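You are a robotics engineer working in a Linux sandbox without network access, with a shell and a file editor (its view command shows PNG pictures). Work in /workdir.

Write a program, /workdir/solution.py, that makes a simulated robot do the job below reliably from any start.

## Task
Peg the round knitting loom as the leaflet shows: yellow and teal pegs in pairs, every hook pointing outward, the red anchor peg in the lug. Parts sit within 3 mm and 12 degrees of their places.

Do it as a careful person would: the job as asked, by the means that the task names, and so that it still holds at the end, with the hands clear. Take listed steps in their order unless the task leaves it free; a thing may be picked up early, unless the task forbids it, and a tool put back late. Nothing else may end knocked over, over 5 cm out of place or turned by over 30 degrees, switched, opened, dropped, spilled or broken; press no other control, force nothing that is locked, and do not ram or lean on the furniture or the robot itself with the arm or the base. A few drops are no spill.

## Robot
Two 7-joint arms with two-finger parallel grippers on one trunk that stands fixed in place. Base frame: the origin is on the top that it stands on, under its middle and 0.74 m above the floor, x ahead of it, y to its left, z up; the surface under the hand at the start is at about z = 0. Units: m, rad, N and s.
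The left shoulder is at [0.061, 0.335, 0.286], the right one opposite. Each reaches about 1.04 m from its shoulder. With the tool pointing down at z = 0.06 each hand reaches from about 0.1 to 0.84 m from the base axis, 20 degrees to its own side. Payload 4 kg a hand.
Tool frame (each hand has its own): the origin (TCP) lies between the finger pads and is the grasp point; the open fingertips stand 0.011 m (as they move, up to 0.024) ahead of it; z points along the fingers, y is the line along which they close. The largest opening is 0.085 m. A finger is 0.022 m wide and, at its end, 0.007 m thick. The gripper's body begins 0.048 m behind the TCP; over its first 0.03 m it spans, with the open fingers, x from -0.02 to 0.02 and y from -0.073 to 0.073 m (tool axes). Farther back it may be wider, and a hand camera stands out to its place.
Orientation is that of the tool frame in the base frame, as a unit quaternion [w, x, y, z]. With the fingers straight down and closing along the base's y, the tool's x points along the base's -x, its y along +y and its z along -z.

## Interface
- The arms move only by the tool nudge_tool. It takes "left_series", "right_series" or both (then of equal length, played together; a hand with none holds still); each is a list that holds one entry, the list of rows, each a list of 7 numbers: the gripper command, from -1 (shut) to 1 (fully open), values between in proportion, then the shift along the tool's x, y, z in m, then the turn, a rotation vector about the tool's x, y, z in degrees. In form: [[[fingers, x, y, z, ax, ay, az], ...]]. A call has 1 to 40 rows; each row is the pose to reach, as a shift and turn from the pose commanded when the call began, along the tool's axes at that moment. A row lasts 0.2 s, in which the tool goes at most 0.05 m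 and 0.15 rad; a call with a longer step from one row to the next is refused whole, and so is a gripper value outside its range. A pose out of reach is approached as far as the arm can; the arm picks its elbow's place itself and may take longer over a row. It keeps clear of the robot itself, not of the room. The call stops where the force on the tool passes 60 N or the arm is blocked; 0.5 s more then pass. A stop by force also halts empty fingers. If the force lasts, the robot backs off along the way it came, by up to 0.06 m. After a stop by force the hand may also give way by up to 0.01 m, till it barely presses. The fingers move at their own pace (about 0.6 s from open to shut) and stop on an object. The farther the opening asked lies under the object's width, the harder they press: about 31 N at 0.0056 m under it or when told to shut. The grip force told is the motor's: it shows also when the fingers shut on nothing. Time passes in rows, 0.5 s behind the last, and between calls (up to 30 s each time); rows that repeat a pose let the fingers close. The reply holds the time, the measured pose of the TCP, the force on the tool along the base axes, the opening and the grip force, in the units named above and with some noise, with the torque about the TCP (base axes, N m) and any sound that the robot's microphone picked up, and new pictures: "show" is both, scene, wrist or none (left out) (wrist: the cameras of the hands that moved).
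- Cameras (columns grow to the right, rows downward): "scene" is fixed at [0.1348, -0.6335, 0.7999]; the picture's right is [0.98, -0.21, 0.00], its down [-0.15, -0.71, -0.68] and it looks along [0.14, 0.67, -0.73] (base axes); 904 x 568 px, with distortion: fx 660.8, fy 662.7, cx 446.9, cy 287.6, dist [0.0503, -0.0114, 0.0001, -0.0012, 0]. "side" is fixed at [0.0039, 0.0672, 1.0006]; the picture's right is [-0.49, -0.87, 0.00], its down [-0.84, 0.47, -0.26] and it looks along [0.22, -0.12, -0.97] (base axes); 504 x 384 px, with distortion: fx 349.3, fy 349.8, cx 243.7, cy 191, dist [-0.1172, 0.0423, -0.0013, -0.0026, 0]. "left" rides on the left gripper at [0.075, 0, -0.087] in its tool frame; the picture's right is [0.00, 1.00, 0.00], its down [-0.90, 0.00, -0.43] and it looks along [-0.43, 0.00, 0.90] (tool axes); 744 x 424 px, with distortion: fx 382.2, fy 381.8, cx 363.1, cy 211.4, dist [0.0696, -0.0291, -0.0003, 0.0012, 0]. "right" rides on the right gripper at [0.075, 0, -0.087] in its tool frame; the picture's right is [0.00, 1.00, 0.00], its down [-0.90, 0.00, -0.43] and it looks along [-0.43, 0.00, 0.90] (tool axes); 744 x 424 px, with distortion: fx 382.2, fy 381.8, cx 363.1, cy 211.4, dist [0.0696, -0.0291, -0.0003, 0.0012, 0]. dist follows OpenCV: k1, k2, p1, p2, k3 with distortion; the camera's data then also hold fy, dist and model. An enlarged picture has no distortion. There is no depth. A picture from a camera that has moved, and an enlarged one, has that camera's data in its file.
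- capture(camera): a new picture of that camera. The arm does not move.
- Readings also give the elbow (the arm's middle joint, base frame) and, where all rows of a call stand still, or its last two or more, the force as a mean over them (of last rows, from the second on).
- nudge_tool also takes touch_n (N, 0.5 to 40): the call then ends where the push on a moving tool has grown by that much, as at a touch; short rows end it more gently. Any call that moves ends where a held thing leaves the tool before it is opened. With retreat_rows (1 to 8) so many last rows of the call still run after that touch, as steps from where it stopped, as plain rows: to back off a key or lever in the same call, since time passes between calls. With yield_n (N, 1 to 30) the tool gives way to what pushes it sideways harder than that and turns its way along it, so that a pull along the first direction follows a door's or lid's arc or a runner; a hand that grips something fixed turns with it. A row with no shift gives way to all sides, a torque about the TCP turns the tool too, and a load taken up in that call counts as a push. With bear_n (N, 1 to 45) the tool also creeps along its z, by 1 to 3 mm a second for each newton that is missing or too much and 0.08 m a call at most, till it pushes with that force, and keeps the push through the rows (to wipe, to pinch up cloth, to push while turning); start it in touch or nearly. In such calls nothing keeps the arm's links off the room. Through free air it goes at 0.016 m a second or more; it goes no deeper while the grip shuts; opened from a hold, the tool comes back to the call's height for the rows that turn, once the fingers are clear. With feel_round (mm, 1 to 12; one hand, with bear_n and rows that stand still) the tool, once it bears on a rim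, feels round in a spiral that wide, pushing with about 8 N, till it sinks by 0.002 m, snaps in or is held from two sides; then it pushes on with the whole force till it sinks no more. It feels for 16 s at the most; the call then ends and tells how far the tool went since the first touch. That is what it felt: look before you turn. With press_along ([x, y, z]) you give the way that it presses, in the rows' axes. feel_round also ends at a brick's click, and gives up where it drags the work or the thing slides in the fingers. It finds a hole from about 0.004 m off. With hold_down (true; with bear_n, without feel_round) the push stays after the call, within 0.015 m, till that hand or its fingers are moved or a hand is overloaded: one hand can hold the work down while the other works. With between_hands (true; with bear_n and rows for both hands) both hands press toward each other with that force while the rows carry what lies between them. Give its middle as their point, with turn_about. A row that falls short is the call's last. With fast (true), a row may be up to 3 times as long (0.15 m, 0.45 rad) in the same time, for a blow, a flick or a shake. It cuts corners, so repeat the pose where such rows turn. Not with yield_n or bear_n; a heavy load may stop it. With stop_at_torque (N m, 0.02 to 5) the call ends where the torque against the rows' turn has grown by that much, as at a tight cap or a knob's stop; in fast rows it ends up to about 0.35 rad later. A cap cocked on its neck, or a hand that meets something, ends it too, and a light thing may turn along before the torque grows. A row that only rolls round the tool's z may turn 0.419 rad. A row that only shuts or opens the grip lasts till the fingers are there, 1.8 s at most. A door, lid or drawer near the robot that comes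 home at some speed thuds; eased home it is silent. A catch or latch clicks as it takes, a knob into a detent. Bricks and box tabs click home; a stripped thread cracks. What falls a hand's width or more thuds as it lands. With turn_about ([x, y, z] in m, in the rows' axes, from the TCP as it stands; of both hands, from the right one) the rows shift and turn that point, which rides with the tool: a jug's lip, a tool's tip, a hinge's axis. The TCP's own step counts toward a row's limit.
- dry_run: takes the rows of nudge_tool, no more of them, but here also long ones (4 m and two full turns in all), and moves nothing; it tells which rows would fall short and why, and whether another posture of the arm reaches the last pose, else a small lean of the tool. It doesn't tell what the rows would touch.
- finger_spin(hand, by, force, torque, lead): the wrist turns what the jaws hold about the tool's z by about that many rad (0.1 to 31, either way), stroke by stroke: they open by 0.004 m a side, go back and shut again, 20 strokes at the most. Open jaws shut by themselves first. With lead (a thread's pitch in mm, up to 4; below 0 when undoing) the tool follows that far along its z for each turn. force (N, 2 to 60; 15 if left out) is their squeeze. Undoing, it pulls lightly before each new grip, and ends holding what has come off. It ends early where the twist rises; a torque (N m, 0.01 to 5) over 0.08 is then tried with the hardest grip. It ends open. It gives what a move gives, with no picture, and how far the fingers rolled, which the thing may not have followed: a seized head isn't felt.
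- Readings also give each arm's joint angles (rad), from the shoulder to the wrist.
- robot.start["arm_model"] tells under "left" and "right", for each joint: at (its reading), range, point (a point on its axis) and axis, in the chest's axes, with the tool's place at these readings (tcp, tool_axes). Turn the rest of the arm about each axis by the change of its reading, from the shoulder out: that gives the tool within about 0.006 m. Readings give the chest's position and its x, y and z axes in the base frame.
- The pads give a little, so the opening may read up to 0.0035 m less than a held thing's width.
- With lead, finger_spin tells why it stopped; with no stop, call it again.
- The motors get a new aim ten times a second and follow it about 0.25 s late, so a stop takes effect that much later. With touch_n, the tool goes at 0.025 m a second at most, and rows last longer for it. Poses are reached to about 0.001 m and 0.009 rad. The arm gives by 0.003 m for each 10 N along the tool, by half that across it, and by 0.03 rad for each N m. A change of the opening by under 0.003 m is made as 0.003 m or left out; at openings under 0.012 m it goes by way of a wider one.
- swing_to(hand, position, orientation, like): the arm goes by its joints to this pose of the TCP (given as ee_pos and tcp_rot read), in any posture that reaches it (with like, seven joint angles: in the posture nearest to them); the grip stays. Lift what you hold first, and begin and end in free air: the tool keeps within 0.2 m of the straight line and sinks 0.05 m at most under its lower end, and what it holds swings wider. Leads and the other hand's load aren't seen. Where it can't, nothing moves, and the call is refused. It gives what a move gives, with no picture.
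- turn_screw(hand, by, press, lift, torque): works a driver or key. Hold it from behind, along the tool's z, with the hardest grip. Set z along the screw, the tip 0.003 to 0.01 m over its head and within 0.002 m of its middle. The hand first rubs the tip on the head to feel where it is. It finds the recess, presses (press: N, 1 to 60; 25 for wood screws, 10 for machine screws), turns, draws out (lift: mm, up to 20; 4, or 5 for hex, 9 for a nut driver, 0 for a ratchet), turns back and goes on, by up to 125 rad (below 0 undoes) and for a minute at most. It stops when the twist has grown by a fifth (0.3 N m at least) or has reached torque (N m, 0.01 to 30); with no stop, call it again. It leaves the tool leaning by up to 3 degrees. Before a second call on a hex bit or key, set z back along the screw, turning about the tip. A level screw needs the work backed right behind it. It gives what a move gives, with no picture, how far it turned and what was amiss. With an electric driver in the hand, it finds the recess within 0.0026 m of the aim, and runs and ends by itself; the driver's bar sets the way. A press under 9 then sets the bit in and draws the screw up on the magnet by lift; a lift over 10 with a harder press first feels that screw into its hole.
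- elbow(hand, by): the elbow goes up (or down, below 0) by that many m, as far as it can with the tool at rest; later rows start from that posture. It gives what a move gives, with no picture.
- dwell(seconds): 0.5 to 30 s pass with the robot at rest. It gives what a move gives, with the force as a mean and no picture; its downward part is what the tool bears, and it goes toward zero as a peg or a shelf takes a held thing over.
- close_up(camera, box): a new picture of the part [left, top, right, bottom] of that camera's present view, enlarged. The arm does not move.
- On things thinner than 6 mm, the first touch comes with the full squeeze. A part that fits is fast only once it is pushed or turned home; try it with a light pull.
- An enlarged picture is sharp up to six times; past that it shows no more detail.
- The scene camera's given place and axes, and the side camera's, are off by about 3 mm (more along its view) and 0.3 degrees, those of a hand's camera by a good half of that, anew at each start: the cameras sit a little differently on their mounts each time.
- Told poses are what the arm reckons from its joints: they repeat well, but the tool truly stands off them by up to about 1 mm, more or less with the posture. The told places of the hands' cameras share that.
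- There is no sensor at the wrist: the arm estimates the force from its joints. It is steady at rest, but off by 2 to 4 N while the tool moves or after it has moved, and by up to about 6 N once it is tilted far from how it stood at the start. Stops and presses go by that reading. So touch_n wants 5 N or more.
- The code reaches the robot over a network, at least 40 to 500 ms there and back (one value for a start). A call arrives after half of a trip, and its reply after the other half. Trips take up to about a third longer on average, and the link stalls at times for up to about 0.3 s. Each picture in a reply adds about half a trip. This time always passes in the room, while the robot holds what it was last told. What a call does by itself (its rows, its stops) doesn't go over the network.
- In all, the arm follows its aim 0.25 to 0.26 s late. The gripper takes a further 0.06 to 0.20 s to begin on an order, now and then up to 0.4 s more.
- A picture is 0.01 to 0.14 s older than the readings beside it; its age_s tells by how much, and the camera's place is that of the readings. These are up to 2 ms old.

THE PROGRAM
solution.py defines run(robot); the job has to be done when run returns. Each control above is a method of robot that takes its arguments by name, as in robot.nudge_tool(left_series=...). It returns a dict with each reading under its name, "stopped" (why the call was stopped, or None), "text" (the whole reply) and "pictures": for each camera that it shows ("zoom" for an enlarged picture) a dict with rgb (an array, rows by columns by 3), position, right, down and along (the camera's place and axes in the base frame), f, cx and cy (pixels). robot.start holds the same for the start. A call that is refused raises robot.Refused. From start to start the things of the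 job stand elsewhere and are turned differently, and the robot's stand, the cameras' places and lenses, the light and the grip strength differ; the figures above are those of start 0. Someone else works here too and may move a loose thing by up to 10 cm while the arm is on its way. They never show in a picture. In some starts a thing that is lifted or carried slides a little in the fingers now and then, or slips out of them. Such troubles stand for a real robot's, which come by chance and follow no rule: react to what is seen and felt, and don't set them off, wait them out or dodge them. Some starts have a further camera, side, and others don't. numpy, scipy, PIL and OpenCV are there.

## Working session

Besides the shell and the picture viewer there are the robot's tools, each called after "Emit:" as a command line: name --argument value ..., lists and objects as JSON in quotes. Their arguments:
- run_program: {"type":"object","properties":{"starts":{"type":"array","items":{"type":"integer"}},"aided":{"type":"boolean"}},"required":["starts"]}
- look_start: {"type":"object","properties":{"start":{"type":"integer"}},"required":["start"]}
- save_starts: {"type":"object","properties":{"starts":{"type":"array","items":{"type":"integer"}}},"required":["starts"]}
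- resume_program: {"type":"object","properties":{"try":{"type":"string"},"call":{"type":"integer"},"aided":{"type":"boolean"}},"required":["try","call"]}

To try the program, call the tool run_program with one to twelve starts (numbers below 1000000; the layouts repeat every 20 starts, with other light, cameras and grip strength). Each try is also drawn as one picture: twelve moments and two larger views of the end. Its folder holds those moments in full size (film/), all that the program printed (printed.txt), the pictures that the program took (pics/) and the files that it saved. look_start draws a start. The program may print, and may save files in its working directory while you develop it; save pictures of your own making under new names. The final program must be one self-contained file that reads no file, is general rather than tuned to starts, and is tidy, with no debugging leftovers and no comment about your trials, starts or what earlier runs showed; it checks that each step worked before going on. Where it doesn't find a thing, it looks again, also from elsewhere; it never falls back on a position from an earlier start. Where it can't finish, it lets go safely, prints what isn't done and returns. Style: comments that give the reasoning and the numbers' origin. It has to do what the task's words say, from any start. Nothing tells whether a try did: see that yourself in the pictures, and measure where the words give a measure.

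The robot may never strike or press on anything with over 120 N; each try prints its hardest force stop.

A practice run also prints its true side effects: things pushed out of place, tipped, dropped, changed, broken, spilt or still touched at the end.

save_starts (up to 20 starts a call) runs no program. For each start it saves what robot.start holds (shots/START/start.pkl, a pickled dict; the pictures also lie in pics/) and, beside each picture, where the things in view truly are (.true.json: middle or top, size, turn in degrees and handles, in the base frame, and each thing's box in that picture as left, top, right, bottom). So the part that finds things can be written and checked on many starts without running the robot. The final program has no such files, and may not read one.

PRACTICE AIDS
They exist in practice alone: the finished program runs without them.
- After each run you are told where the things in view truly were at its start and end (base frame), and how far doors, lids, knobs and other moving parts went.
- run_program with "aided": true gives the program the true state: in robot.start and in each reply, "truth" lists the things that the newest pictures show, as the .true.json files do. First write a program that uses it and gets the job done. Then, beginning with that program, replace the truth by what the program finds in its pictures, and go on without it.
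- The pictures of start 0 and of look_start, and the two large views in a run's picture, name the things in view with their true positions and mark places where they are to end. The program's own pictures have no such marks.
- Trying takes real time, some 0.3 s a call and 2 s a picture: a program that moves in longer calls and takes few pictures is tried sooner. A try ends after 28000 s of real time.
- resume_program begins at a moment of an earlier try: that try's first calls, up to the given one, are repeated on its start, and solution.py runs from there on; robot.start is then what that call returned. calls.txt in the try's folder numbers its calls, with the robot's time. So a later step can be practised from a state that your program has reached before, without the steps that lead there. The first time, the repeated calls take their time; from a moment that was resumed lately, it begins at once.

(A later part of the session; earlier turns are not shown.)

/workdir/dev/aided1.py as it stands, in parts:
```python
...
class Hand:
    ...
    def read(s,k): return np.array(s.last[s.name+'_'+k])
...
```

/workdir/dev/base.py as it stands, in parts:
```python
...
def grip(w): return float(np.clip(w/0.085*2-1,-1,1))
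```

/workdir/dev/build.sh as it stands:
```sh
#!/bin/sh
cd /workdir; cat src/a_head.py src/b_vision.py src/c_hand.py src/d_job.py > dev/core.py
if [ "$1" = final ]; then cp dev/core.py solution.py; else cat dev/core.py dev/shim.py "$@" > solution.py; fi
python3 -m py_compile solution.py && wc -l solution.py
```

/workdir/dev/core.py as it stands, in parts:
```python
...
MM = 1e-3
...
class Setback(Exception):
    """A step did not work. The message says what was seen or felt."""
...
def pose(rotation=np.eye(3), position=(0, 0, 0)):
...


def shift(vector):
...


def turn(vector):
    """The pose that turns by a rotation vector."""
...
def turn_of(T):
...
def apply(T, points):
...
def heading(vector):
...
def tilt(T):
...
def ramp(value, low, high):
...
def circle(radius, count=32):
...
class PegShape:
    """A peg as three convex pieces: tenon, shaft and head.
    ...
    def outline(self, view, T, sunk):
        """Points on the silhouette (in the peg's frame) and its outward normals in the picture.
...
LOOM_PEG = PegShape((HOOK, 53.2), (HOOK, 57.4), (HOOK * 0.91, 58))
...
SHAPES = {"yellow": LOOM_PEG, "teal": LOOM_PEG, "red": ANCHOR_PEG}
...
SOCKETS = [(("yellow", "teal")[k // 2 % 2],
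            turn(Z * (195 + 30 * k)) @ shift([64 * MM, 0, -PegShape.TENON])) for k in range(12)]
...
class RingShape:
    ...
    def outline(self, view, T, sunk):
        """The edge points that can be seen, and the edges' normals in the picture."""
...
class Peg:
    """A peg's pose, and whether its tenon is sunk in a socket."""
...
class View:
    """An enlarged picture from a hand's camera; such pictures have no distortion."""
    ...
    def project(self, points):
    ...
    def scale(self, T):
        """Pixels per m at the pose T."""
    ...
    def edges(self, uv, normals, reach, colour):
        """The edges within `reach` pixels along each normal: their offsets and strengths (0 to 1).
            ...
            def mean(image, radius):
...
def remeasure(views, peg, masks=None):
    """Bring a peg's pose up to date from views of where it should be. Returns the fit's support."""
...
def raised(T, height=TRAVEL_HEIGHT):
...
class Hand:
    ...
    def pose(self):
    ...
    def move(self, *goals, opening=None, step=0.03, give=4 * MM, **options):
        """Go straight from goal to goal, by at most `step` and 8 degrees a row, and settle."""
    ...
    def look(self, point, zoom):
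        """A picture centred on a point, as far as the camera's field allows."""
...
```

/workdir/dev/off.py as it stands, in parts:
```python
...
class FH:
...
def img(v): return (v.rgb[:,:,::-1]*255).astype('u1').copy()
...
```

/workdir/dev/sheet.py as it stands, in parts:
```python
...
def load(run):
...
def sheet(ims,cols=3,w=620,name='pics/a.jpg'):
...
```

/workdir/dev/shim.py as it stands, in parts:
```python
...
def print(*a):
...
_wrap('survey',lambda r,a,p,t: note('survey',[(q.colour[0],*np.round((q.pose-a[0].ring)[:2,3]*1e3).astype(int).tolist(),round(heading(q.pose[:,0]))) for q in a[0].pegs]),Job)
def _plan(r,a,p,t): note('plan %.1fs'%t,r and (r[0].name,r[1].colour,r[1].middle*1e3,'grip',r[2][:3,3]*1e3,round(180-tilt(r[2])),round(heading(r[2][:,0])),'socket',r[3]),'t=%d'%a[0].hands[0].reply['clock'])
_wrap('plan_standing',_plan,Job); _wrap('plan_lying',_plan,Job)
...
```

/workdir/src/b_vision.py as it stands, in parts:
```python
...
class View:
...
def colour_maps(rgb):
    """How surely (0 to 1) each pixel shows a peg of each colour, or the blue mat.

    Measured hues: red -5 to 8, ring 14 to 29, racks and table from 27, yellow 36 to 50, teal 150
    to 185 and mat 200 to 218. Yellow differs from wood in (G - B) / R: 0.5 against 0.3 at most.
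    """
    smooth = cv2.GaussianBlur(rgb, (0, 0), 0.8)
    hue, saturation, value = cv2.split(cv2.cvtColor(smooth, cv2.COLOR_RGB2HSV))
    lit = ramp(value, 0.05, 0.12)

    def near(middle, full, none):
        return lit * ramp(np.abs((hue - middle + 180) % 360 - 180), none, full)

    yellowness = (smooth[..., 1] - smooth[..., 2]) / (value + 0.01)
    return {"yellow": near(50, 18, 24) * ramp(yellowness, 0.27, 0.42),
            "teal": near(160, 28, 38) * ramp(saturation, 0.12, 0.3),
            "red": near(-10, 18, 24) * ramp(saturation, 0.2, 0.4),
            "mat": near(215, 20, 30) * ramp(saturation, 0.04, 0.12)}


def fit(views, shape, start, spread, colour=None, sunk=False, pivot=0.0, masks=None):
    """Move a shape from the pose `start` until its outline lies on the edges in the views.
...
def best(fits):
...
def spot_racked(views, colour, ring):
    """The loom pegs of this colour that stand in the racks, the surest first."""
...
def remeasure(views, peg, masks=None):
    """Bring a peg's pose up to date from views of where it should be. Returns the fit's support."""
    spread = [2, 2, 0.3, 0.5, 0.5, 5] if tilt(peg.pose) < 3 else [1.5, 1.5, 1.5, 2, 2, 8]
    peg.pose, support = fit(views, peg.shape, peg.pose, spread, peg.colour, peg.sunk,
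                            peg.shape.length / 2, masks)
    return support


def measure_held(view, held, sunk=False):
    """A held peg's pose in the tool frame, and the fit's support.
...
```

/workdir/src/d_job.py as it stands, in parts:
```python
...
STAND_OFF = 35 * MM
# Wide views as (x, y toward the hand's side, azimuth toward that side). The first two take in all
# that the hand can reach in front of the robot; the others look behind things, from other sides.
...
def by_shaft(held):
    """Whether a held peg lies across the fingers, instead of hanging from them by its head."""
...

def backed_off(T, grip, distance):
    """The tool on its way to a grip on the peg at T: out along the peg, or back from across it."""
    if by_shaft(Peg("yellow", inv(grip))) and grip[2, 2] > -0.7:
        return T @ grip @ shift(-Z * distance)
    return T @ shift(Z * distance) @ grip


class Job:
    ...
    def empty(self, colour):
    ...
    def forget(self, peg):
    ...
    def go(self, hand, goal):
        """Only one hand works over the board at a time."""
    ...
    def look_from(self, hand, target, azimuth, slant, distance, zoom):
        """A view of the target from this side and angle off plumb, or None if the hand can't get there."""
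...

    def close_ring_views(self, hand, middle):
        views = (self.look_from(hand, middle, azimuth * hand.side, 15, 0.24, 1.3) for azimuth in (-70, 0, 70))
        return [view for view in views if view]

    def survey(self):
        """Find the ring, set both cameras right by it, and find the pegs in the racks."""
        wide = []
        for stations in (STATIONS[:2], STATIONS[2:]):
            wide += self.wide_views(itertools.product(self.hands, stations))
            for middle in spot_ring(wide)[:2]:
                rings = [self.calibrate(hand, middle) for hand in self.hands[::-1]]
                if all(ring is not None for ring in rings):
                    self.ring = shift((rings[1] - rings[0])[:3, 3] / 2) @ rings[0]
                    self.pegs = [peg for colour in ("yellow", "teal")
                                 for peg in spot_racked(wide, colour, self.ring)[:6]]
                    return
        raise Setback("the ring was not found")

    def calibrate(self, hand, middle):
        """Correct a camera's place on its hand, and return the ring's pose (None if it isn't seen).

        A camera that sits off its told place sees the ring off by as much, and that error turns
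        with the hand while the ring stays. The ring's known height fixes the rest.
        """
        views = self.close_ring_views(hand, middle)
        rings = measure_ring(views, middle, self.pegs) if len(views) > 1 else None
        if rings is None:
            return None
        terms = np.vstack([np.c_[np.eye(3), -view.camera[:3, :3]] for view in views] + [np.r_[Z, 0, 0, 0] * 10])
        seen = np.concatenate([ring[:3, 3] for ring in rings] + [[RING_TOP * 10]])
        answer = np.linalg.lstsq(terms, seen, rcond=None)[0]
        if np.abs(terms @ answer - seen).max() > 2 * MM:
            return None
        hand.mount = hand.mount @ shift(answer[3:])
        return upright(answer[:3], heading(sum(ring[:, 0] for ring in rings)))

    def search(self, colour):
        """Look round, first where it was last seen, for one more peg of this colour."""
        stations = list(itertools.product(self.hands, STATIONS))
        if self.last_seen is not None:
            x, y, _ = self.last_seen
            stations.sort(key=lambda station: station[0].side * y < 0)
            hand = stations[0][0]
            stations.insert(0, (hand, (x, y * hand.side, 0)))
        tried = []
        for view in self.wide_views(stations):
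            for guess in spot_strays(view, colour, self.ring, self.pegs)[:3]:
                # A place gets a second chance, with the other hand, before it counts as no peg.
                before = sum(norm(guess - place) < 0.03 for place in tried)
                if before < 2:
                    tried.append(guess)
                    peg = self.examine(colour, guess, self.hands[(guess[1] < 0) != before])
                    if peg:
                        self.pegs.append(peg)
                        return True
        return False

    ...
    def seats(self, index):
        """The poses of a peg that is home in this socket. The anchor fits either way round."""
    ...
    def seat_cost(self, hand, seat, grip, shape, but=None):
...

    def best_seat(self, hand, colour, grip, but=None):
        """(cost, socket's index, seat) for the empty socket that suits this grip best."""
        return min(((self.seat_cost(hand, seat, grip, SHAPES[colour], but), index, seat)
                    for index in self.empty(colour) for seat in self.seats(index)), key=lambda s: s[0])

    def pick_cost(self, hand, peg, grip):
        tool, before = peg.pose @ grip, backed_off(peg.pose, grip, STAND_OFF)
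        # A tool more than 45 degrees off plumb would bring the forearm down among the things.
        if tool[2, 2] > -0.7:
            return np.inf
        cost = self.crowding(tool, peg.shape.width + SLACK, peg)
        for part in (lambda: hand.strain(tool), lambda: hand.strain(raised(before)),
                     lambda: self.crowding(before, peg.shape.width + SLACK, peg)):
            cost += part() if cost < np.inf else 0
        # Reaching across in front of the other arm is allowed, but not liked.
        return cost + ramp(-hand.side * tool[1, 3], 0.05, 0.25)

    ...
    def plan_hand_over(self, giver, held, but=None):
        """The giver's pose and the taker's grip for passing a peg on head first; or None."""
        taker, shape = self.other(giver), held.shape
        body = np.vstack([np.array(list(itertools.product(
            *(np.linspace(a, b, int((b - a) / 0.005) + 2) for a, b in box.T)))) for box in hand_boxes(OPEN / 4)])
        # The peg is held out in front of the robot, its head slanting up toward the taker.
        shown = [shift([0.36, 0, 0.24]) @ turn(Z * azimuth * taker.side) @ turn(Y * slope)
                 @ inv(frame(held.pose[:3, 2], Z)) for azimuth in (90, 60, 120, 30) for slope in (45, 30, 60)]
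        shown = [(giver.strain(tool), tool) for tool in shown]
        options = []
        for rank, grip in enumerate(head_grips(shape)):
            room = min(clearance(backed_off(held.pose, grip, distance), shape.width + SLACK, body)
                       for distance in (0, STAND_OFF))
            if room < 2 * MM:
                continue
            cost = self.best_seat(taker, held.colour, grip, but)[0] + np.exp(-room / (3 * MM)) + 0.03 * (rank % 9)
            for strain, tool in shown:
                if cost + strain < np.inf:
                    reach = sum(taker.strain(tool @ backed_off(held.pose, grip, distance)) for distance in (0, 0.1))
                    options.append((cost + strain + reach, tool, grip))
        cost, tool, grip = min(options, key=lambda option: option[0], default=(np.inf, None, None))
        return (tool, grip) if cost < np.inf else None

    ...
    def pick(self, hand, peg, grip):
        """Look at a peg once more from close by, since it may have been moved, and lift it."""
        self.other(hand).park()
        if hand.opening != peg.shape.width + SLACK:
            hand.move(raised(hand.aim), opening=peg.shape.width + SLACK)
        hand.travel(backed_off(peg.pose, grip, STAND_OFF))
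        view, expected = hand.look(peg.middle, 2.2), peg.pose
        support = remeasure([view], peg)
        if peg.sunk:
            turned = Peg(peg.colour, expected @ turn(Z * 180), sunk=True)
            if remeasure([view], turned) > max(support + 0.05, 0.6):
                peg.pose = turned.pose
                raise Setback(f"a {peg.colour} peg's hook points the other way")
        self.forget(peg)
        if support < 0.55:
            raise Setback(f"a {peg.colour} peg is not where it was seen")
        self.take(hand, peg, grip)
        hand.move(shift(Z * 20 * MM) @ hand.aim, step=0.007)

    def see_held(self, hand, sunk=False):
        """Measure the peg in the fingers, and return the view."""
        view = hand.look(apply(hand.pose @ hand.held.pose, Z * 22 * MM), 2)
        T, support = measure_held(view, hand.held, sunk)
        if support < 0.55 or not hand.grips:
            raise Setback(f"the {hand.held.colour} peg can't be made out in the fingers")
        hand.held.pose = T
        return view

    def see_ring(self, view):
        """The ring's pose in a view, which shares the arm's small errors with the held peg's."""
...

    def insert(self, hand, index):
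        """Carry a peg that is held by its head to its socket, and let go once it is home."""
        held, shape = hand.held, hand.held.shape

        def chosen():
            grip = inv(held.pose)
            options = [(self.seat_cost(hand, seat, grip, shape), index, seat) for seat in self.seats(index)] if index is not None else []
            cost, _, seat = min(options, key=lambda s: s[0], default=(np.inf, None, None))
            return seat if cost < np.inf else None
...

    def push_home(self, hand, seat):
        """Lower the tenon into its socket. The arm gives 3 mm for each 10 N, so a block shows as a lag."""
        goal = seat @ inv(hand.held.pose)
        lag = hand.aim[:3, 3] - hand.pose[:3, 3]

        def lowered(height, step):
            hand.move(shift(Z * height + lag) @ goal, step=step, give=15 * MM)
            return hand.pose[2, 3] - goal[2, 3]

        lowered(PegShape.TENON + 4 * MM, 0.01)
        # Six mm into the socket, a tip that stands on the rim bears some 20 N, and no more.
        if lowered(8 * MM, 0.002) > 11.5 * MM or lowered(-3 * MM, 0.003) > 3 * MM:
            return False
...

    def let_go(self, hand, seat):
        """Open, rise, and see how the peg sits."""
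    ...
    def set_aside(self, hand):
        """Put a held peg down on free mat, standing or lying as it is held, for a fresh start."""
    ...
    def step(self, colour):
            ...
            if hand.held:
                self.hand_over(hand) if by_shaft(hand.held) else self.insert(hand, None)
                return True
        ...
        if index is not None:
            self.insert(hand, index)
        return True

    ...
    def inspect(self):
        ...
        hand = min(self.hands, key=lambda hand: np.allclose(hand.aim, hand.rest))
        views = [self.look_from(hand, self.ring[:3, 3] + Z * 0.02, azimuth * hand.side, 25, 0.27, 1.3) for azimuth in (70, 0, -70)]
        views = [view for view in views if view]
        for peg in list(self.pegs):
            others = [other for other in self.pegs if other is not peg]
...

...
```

View /workdir/pics/a.jpg

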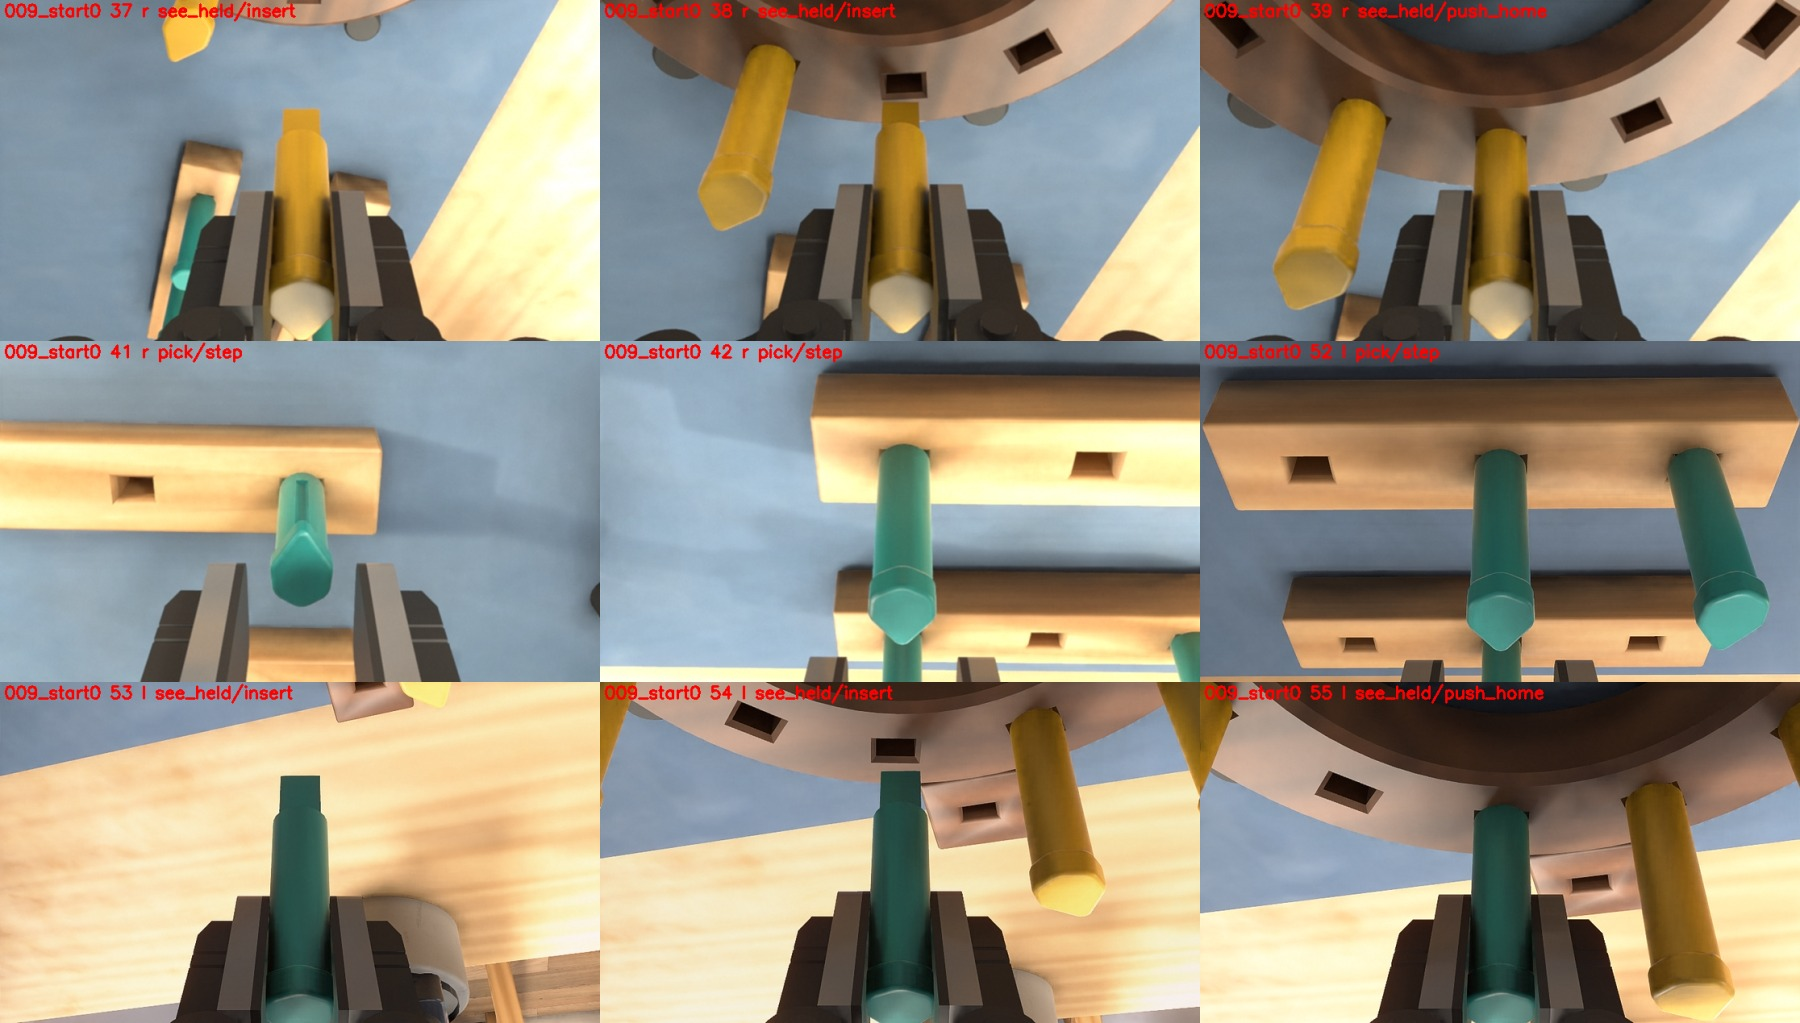

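```bash
cd /workdir && cat >> dev/off.py <<'EOF'
def mv(e):
    h=FH(); h.mount=e['mount']; h.pose=e['pose']; h.width=float(e['width']); return View(h,e['pic'])
def weights(v,shape,T,colour,sunk,near=0.25):
    points,normals=shape.outline(v,T,sunk); uv=v.project(apply(T,points)); width=max(near*v.scale(T)*MM,.6)
    o,s=v.edges(uv,normals,int(3*width)+1,colour); s=(s*np.exp(-.5*(o/width)**2)).sum(1); return points,uv,ramp(s/(s+.2),0,.6)
def draww(im,v,shape,T,colour,sunk):
    _,uv,w=weights(v,shape,T,colour,sunk)
    for (u,x),k in zip(uv,w):
        if abs(u)<2000 and abs(x)<2000: cv2.circle(im,(int(u*16),int(x*16)),20,(0,int(255*k),int(255*(1-k))),-1,cv2.LINE_AA,4)
    return im
EOF
cat > dev/t8.py <<'EOF'
exec(open('dev/off.py').read())
L=load('009_start0'); ims=[]
for i in (41,42,52,57):
    e=L[i]; v=mv(e); c,T,s=min(e['pegs'],key=lambda p:norm(apply(p[1],Z*.029)-e['point']))
    for yaw in (0,180):
        p=Peg(c,T@turn(Z*yaw),True); s=remeasure([v],p); pts,uv,w=weights(v,p.shape,p.pose,c,True)
        print(i,yaw,round(heading(p.pose[:,0])),'%.2f head %.2f'%(s,w[pts[:,2]>.053].mean()))
        ims.append(draww(img(v),v,p.shape,p.pose,c,True))
    ims.append(cv2.cvtColor((v.colours[c]*255).astype('u1'),cv2.COLOR_GRAY2BGR))
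sheet(ims,3,600)
EOF
python3 dev/t8.py
```

```text
41 0 -2 0.65 head 0.63
41 180 -180 0.83 head 1.00
42 0 180 0.78 head 0.86
42 180 -1 0.75 head 0.75
52 0 179 0.75 head 0.89
52 180 0 0.71 head 0.75
57 0 -180 0.77 head 1.00
57 180 -1 0.68 head 0.74
```

View /workdir/pics/a.jpg

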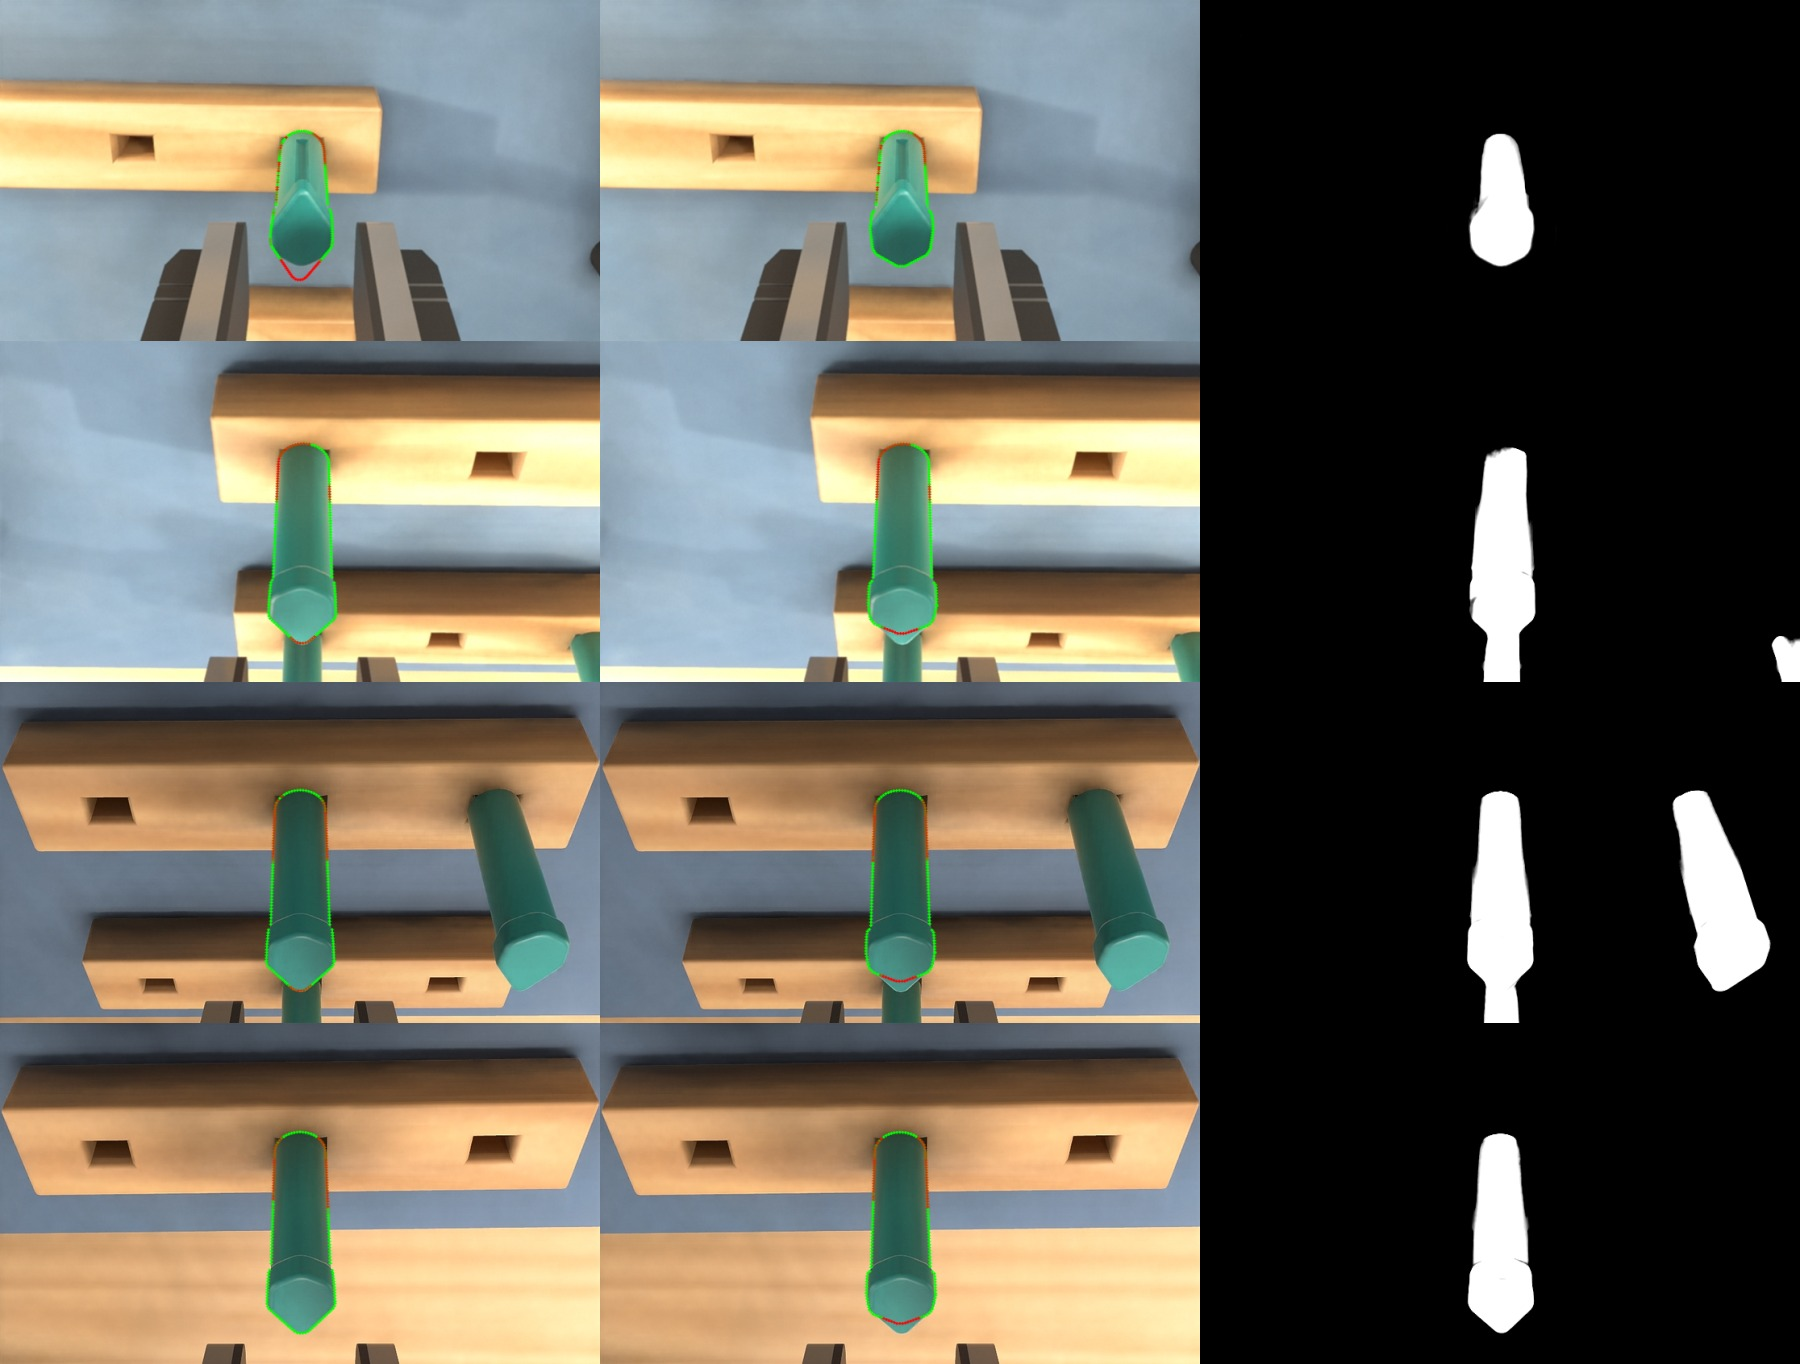

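```bash
cd /workdir && python3 - <<'EOF'
import re
def sub(f,a,b,n=1):
    s=open(f).read(); assert s.count(a)>=1,(f,a); open(f,'w').write(s.replace(a,b) if n==0 else s.replace(a,b,n))
V='src/b_vision.py'; J='src/d_job.py'
sub(V,'''    to 185 and mat 200 to 218. Yellow differs from wood in (G - B) / R: 0.5 against 0.3 at most.
''','''    to 185 (down to 90 where it mirrors wood) and mat 200 to 218. Yellow differs from wood in
    (G - B) / R: 0.5 against 0.3 at most.
''')
sub(V,'near(160, 28, 38)','near(138, 50, 60)')
sub(V,'''    spread = [2, 2, 0.3, 0.5, 0.5, 5] if tilt(peg.pose) < 3 else [1.5, 1.5, 1.5, 2, 2, 8]
    peg.pose, support = fit(views, peg.shape, peg.pose, spread, peg.colour, peg.sunk,
                            peg.shape.length / 2, masks)
    return support
''','''    spread = [2, 2, 0.3, 0.5, 0.5, 5] if tilt(peg.pose) < 3 else [1.5, 1.5, 1.5, 2, 2, 8]
    # A tenon goes into a socket either way round, so the hook is checked too.
    same, turned = (fit(views, peg.shape, peg.pose @ turn(Z * yaw), spread, peg.colour, peg.sunk,
                        peg.shape.length / 2, masks) for yaw in (0, 180))
    peg.pose, support = turned if turned[1] > same[1] + 0.05 and peg.shape is LOOM_PEG else same
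    return support
''')
sub(J,'''def backed_off(T, grip, distance):
    """The tool on its way to a grip on the peg at T: out along the peg, or back from across it."""
    if by_shaft(Peg("yellow", inv(grip))) and grip[2, 2] > -0.7:
        return T @ grip @ shift(-Z * distance)
    return T @ shift(Z * distance) @ grip
''','''def backed_off(tool, distance=STAND_OFF):
    return tool @ shift(-Z * distance)
''')
s=open(J).read()
s=s.replace('backed_off(peg.pose, grip, STAND_OFF)','backed_off(peg.pose @ grip)').replace('backed_off(peg.pose, grip, ','backed_off(peg.pose @ grip, ').replace('backed_off(held.pose, grip, ','backed_off(held.pose @ grip, ')
open(J,'w').write(s)
sub(J,'''    def close_ring_views(self, hand, middle):
        views = (self.look_from(hand, middle, azimuth * hand.side, 15, 0.24, 1.3) for azimuth in (-70, 0, 70))
        return [view for view in views if view]
''','''    def close_views(self, hand, target, azimuths, slant):
        """Views about 0.2 m high of a place, from those of these sides that the hand gets to."""
        views = (self.look_from(hand, target, azimuth * hand.side, slant, 0.25, 1.3)
                 for azimuth in azimuths)
        return [view for view in views if view]
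''')
sub(J,'''                rings = [self.calibrate(hand, middle) for hand in self.hands[::-1]]
                if all(ring is not None for ring in rings):
                    self.ring = shift((rings[1] - rings[0])[:3, 3] / 2) @ rings[0]
                    self.pegs = [peg for colour in ("yellow", "teal")
                                 for peg in spot_racked(wide, colour, self.ring)[:6]]
                    return
''','''                rings, views = [], []
                for hand in self.hands[::-1]:
                    rings.append(self.calibrate(hand, middle))
                    if rings[-1] is None:
                        break
                    # A hook's way shows best from its side, so the racks are seen across.
                    racks = apply(rings[-1], np.array([-35, 220 * hand.side, 15]) * MM)
                    views += self.close_views(hand, racks, (60, -60), 25)
                else:
                    self.ring = shift((rings[1] - rings[0])[:3, 3] / 2) @ rings[0]
                    self.pegs = [peg for colour in ("yellow", "teal")
                                 for peg in spot_racked(views, colour, self.ring)[:6]]
                    return
''')
sub(J,'views = self.close_ring_views(hand, middle)','views = self.close_views(hand, middle, (-70, 0, 70), 15)')
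sub(J,'self.hands[(guess[1] < 0) != before]','self.hands[int(guess[1] < 0) ^ before]')
sub(J,'''        view, expected = hand.look(peg.middle, 2.2), peg.pose
        support = remeasure([view], peg)
        if peg.sunk:
            turned = Peg(peg.colour, expected @ turn(Z * 180), sunk=True)
            if remeasure([view], turned) > max(support + 0.05, 0.6):
                peg.pose = turned.pose
                raise Setback(f"a {peg.colour} peg's hook points the other way")
        self.forget(peg)
        if support < 0.55:
            raise Setback(f"a {peg.colour} peg is not where it was seen")
''','''        expected = peg.pose
        if remeasure([hand.look(peg.middle, 2.2)], peg) < 0.55:
            self.forget(peg)
            raise Setback(f"a {peg.colour} peg is not where it was seen")
        if norm(turn_of(inv(expected) @ peg.pose)) > 20:
            raise Setback(f"a {peg.colour} peg is turned otherwise than it seemed")
        self.forget(peg)
''')
sub(J,'''        view = hand.look(apply(hand.pose @ hand.held.pose, Z * 22 * MM), 2)
''','''        # The head is the nearer end and fills more of the picture, so the middle lies toward it.
        view = hand.look(apply(hand.pose @ hand.held.pose, Z * (hand.held.shape.length - 30 * MM)), 1.8)
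''')
s=open(J).read()
a=s.index('    def insert(self'); b=s.index('    def push_home')
s=s[:a]+'''    def insert(self, hand, sockets):
        """Carry a peg that is held by its head to one of these sockets, and let go once it is home."""
        held = hand.held
        cost, index, seat = self.best_seat(hand, sockets, inv(held.pose))

        def feasible():
            return self.seat_cost(hand, seat, inv(held.pose), held.shape) < np.inf

        if cost == np.inf:
            return self.set_aside(hand)
        self.go(hand, raised(seat @ inv(held.pose)))
        self.see_held(hand)
        # One view tells least how far off the tip is along its line of sight, so further tries
        # go a little nearer and farther. The chamfers take in about 2 mm.
        for nudge in (0, 0, 1.5, -1.5, 3, -3):
            if feasible():
                hand.move(shift(Z * HOVER) @ seat @ inv(held.pose))
                view = self.see_held(hand)
            if not feasible():
                # The peg has turned in the fingers, and the next step plans for that.
                return hand.move(raised(hand.aim))
            seen = self.see_ring(view) @ inv(self.ring) @ seat
            if self.push_home(hand, shift(view.tool[:3, 0] * [1, 1, 0] * nudge * MM) @ seen):
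                return self.let_go(hand, seat)
            hand.move(shift(Z * HOVER) @ hand.pose, step=0.008)
        self.set_aside(hand)

'''+s[b:]
open(J,'w').write(s)
sub(J,'''# Wide views as''','''# How far over its seat a peg is measured: its tip is then 8 mm over the ring.
HOVER = PegShape.TENON + 8 * MM
# Wide views as''')
sub(J,'''    def best_seat(self, hand, colour, grip, but=None):
        """(cost, socket's index, seat) for the empty socket that suits this grip best."""
        return min(((self.seat_cost(hand, seat, grip, SHAPES[colour], but), index, seat)
                    for index in self.empty(colour) for seat in self.seats(index)), key=lambda s: s[0])
''','''    def best_seat(self, hand, sockets, grip, but=None):
        """(cost, socket's index, seat) for the one of these sockets that suits this grip best."""
        return min(((self.seat_cost(hand, seat, grip, SHAPES[SOCKETS[index][0]], but), index, seat)
                    for index in sockets for seat in self.seats(index)), key=lambda s: s[0])
''')
sub(J,'self.best_seat(taker, held.colour, grip, but)','self.best_seat(taker, self.empty(held.colour), grip, but)')
sub(J,'self.insert(hand, None)','self.insert(hand, self.empty(hand.held.colour))')
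sub(J,'self.insert(hand, index)','self.insert(hand, [index])')
sub(J,'''        views = [self.look_from(hand, self.ring[:3, 3] + Z * 0.02, azimuth * hand.side, 25, 0.27, 1.3) for azimuth in (70, 0, -70)]
        views = [view for view in views if view]
''','''        views = self.close_views(hand, self.ring[:3, 3] + Z * 0.02, (70, 0, -70), 20)
''')
sub('dev/shim.py',"a[0].hands[0].reply['clock']","max(h.reply['clock'] for h in a[0].hands)")
EOF
sed -i 's/^# *$//' src/d_job.py; dev/build.sh
```

```text
1330 solution.py
```

Emit:
run_program --starts '[0,1,2,3]' --aided true

```text
start 0: the program ran to its end; ended at 554 s after 312 calls; force stops 0; side effects: none; picture: runs/010_start0/film.png
truly, at the start (base frame, m): loom peg middle [0.24, -0.25, 0.042], turned -90.0 degrees; loom peg middle [0.24, 0.145, 0.042], turned -90.0 degrees; loom peg middle [0.31, 0.145, 0.042], turned -90.0 degrees; loom peg middle [0.31, -0.205, 0.042], turned -90.0 degrees; loom peg middle [0.31, 0.235, 0.042], turned -90.0 degrees; loom peg middle [0.31, -0.25, 0.042], turned -90.0 degrees; loom peg middle [0.24, 0.19, 0.042], turned -90.0 degrees; loom peg middle [0.24, -0.205, 0.042], turned -90.0 degrees; loom peg middle [0.31, -0.295, 0.042], turned -90.0 degrees; loom peg middle [0.24, 0.235, 0.042], turned -90.0 degrees; loom peg middle [0.24, -0.295, 0.042], turned -90.0 degrees; loom peg middle [0.31, 0.19, 0.042], turned -90.0 degrees; anchor peg middle [0.443, -0.259, 0.03], turned 86.0 degrees; knitting loom leaflet middle [0.635, -0.03, 0.133], turned -90.0 degrees; loom project board middle [0.357, -0.03, 0.014], turned -90.0 degrees; loom ring middle [0.298, -0.03, 0.02], turned -90.0 degrees
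truly, at the end (base frame, m): loom peg middle [0.248, -0.047, 0.046], turned -75.0 degrees; loom peg middle [0.33, 0.034, 0.046], turned 165.0 degrees; loom peg middle [0.359, 0.017, 0.046], turned 134.0 degrees; loom peg middle [0.295, -0.094, 0.046], turned -16.0 degrees; loom peg middle [0.295, 0.034, 0.046], turned -165.0 degrees; loom peg middle [0.265, -0.077, 0.046], turned -46.0 degrees; loom peg middle [0.265, 0.017, 0.046], turned -134.0 degrees; loom peg middle [0.329, -0.094, 0.046], turned 13.0 degrees; loom peg middle [0.359, -0.077, 0.046], turned 46.0 degrees; loom peg middle [0.376, -0.047, 0.046], turned 75.0 degrees; loom peg middle [0.248, -0.013, 0.046], turned -106.0 degrees; loom peg middle [0.376, -0.013, 0.046], turned 104.0 degrees; anchor peg middle [0.22, -0.03, 0.038], turned 91.0 degrees; red jumper middle [0.183, -0.699, 0.028], its own corners (two of the hem, then the upper outer ends) [[0.192, -0.606, 0.005], [0.236, -0.811, 0.002], [0.173, -0.72, 0.001], [0.161, -0.707, 0.001]], the middle of its top edge [0.255, -0.723, 0.002], 15% lying open
blocked
Done: all 13 pegs are seen in their sockets.

start 1: the program ran to its end; ended at 531 s after 306 calls; force stops 0; side effects: none; picture: runs/010_start1/film.png
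truly, at the start (base frame, m): loom peg middle [0.24, -0.35, 0.042], turned -90.0 degrees; loom peg middle [0.24, 0.045, 0.042], turned -90.0 degrees; loom peg middle [0.31, 0.045, 0.042], turned -90.0 degrees; loom peg middle [0.31, -0.305, 0.042], turned -90.0 degrees; loom peg middle [0.31, 0.135, 0.042], turned -90.0 degrees; loom peg middle [0.31, -0.35, 0.042], turned -90.0 degrees; loom peg middle [0.24, 0.09, 0.042], turned -90.0 degrees; loom peg middle [0.24, -0.305, 0.042], turned -90.0 degrees; loom peg middle [0.31, -0.395, 0.042], turned -90.0 degrees; loom peg middle [0.24, 0.135, 0.042], turned -90.0 degrees; loom peg middle [0.24, -0.395, 0.042], turned -90.0 degrees; loom peg middle [0.31, 0.09, 0.042], turned -90.0 degrees; anchor peg middle [0.41, -0.321, 0.03], turned 7.0 degrees; knitting loom leaflet middle [0.635, -0.13, 0.133], turned -90.0 degrees; loom project board middle [0.357, -0.13, 0.014], turned -90.0 degrees; loom ring middle [0.298, -0.13, 0.02], turned -90.0 degrees
truly, at the end (base frame, m): loom peg middle [0.359, -0.176, 0.046], turned 46.0 degrees; loom peg middle [0.329, -0.066, 0.046], turned 165.0 degrees; loom peg middle [0.359, -0.083, 0.046], turned 135.0 degrees; loom peg middle [0.33, -0.194, 0.046], turned 15.0 degrees; loom peg middle [0.376, -0.147, 0.046], turned 75.0 degrees; loom peg middle [0.265, -0.177, 0.046], turned -44.0 degrees; loom peg middle [0.265, -0.083, 0.046], turned -135.0 degrees; loom peg middle [0.295, -0.194, 0.046], turned -15.0 degrees; loom peg middle [0.248, -0.147, 0.046], turned -75.0 degrees; loom peg middle [0.295, -0.066, 0.046], turned -165.0 degrees; loom peg middle [0.248, -0.113, 0.046], turned -104.0 degrees; loom peg middle [0.376, -0.113, 0.046], turned 105.0 degrees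; anchor peg middle [0.22, -0.13, 0.038], turned 90.0 degrees; loom ring middle [0.298, -0.13, 0.02], turned -90.0 degrees; loom project board middle [0.357, -0.13, 0.014], turned -90.0 degrees; knitting loom leaflet middle [0.635, -0.13, 0.133], turned -90.0 degrees
Done: all 13 pegs are seen in their sockets.

start 2: the program ran to its end; ended at 519 s after 308 calls; force stops 0; side effects: none; picture: runs/010_start2/film.png
truly, at the start (base frame, m): loom peg middle [0.24, -0.25, 0.042], turned -90.0 degrees; loom peg middle [0.24, 0.145, 0.042], turned -90.0 degrees; loom peg middle [0.31, 0.145, 0.042], turned -90.0 degrees; loom peg middle [0.31, -0.205, 0.042], turned -90.0 degrees; loom peg middle [0.31, 0.235, 0.042], turned -90.0 degrees; loom peg middle [0.31, -0.25, 0.042], turned -90.0 degrees; loom peg middle [0.24, 0.19, 0.042], turned -90.0 degrees; loom peg middle [0.24, -0.205, 0.042], turned -90.0 degrees; loom peg middle [0.31, -0.295, 0.042], turned -90.0 degrees; loom peg middle [0.24, 0.235, 0.042], turned -90.0 degrees; loom peg middle [0.24, -0.295, 0.042], turned -90.0 degrees; loom peg middle [0.31, 0.19, 0.042], turned -90.0 degrees; anchor peg middle [0.44, -0.003, 0.03], turned 174.0 degrees; knitting loom leaflet middle [0.635, -0.03, 0.133], turned -90.0 degrees; loom project board middle [0.357, -0.03, 0.014], turned -90.0 degrees; loom ring middle [0.298, -0.03, 0.02], turned -90.0 degrees
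truly, at the end (base frame, m): loom peg middle [0.359, -0.077, 0.046], turned 47.0 degrees; loom peg middle [0.329, 0.034, 0.046], turned 165.0 degrees; loom peg middle [0.359, 0.017, 0.046], turned 134.0 degrees; loom peg middle [0.295, -0.094, 0.046], turned -15.0 degrees; loom peg middle [0.295, 0.034, 0.046], turned -165.0 degrees; loom peg middle [0.265, -0.077, 0.046], turned -44.0 degrees; loom peg middle [0.265, 0.017, 0.046], turned -135.0 degrees; loom peg middle [0.248, -0.012, 0.046], turned -105.0 degrees; loom peg middle [0.248, -0.047, 0.046], turned -73.0 degrees; loom peg middle [0.376, -0.047, 0.046], turned 75.0 degrees; loom peg middle [0.329, -0.094, 0.046], turned 14.0 degrees; loom peg middle [0.376, -0.013, 0.046], turned 104.0 degrees; anchor peg middle [0.22, -0.03, 0.038], turned 89.0 degrees; red jumper middle [0.183, -0.699, 0.028], its own corners (two of the hem, then the upper outer ends) [[0.192, -0.606, 0.005], [0.236, -0.811, 0.002], [0.173, -0.72, 0.001], [0.161, -0.707, 0.001]], the middle of its top edge [0.255, -0.723, 0.002], 15% lying open
Done: all 13 pegs are seen in their sockets.

start 3: the program ran to its end; ended at 794 s after 457 calls; force stops 0; side effects: none; picture: runs/010_start3/film.png
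truly, at the start (base frame, m): loom peg middle [0.24, -0.25, 0.042], turned -90.0 degrees; loom peg middle [0.24, 0.145, 0.042], turned -90.0 degrees; loom peg middle [0.31, 0.145, 0.042], turned -90.0 degrees; loom peg middle [0.31, -0.205, 0.042], turned -90.0 degrees; loom peg middle [0.31, 0.235, 0.042], turned -90.0 degrees; loom peg middle [0.31, -0.25, 0.042], turned -90.0 degrees; loom peg middle [0.24, 0.19, 0.042], turned -90.0 degrees; loom peg middle [0.24, -0.205, 0.042], turned -90.0 degrees; loom peg middle [0.31, -0.295, 0.042], turned -90.0 degrees; loom peg middle [0.24, 0.235, 0.042], turned -90.0 degrees; loom peg middle [0.24, -0.295, 0.042], turned -90.0 degrees; loom peg middle [0.31, 0.19, 0.042], turned -90.0 degrees; anchor peg middle [0.426, -0.047, 0.03], turned -133.0 degrees; knitting loom leaflet middle [0.635, -0.03, 0.133], turned -90.0 degrees; loom project board middle [0.357, -0.03, 0.014], turned -90.0 degrees; loom ring middle [0.298, -0.03, 0.02], turned -90.0 degrees
truly, at the end (base frame, m): loom peg middle [0.265, -0.077, 0.046], turned -44.0 degrees; loom peg middle [0.248, -0.047, 0.046], turned -74.0 degrees; loom peg middle [0.376, -0.013, 0.046], turned 104.0 degrees; loom peg middle [0.295, -0.094, 0.046], turned -15.0 degrees; loom peg middle [0.329, 0.034, 0.046], turned 166.0 degrees; loom peg middle [0.359, -0.077, 0.046], turned 47.0 degrees; loom peg middle [0.265, 0.017, 0.046], turned -135.0 degrees; loom peg middle [0.248, -0.012, 0.046], turned -105.0 degrees; loom peg middle [0.295, 0.034, 0.046], turned -165.0 degrees; loom peg middle [0.376, -0.047, 0.046], turned 76.0 degrees; loom peg middle [0.329, -0.094, 0.046], turned 13.0 degrees; loom peg middle [0.359, 0.017, 0.046], turned 134.0 degrees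; anchor peg middle [0.22, -0.03, 0.038], turned -90.0 degrees; red jumper middle [0.183, -0.699, 0.028], its own corners (two of the hem, then the upper outer ends) [[0.192, -0.606, 0.005], [0.236, -0.811, 0.002], [0.173, -0.72, 0.001], [0.161, -0.707, 0.001]], the middle of its top edge [0.255, -0.723, 0.002], 15% lying open
blocked
blocked
set aside
blocked
blocked
set aside
blocked
blocked
blocked
Setback: stopped in row 16 (left hand): the held thing left the tool; the commanded pose is now the measured one
Done: all 13 pegs are seen in their sockets.
```

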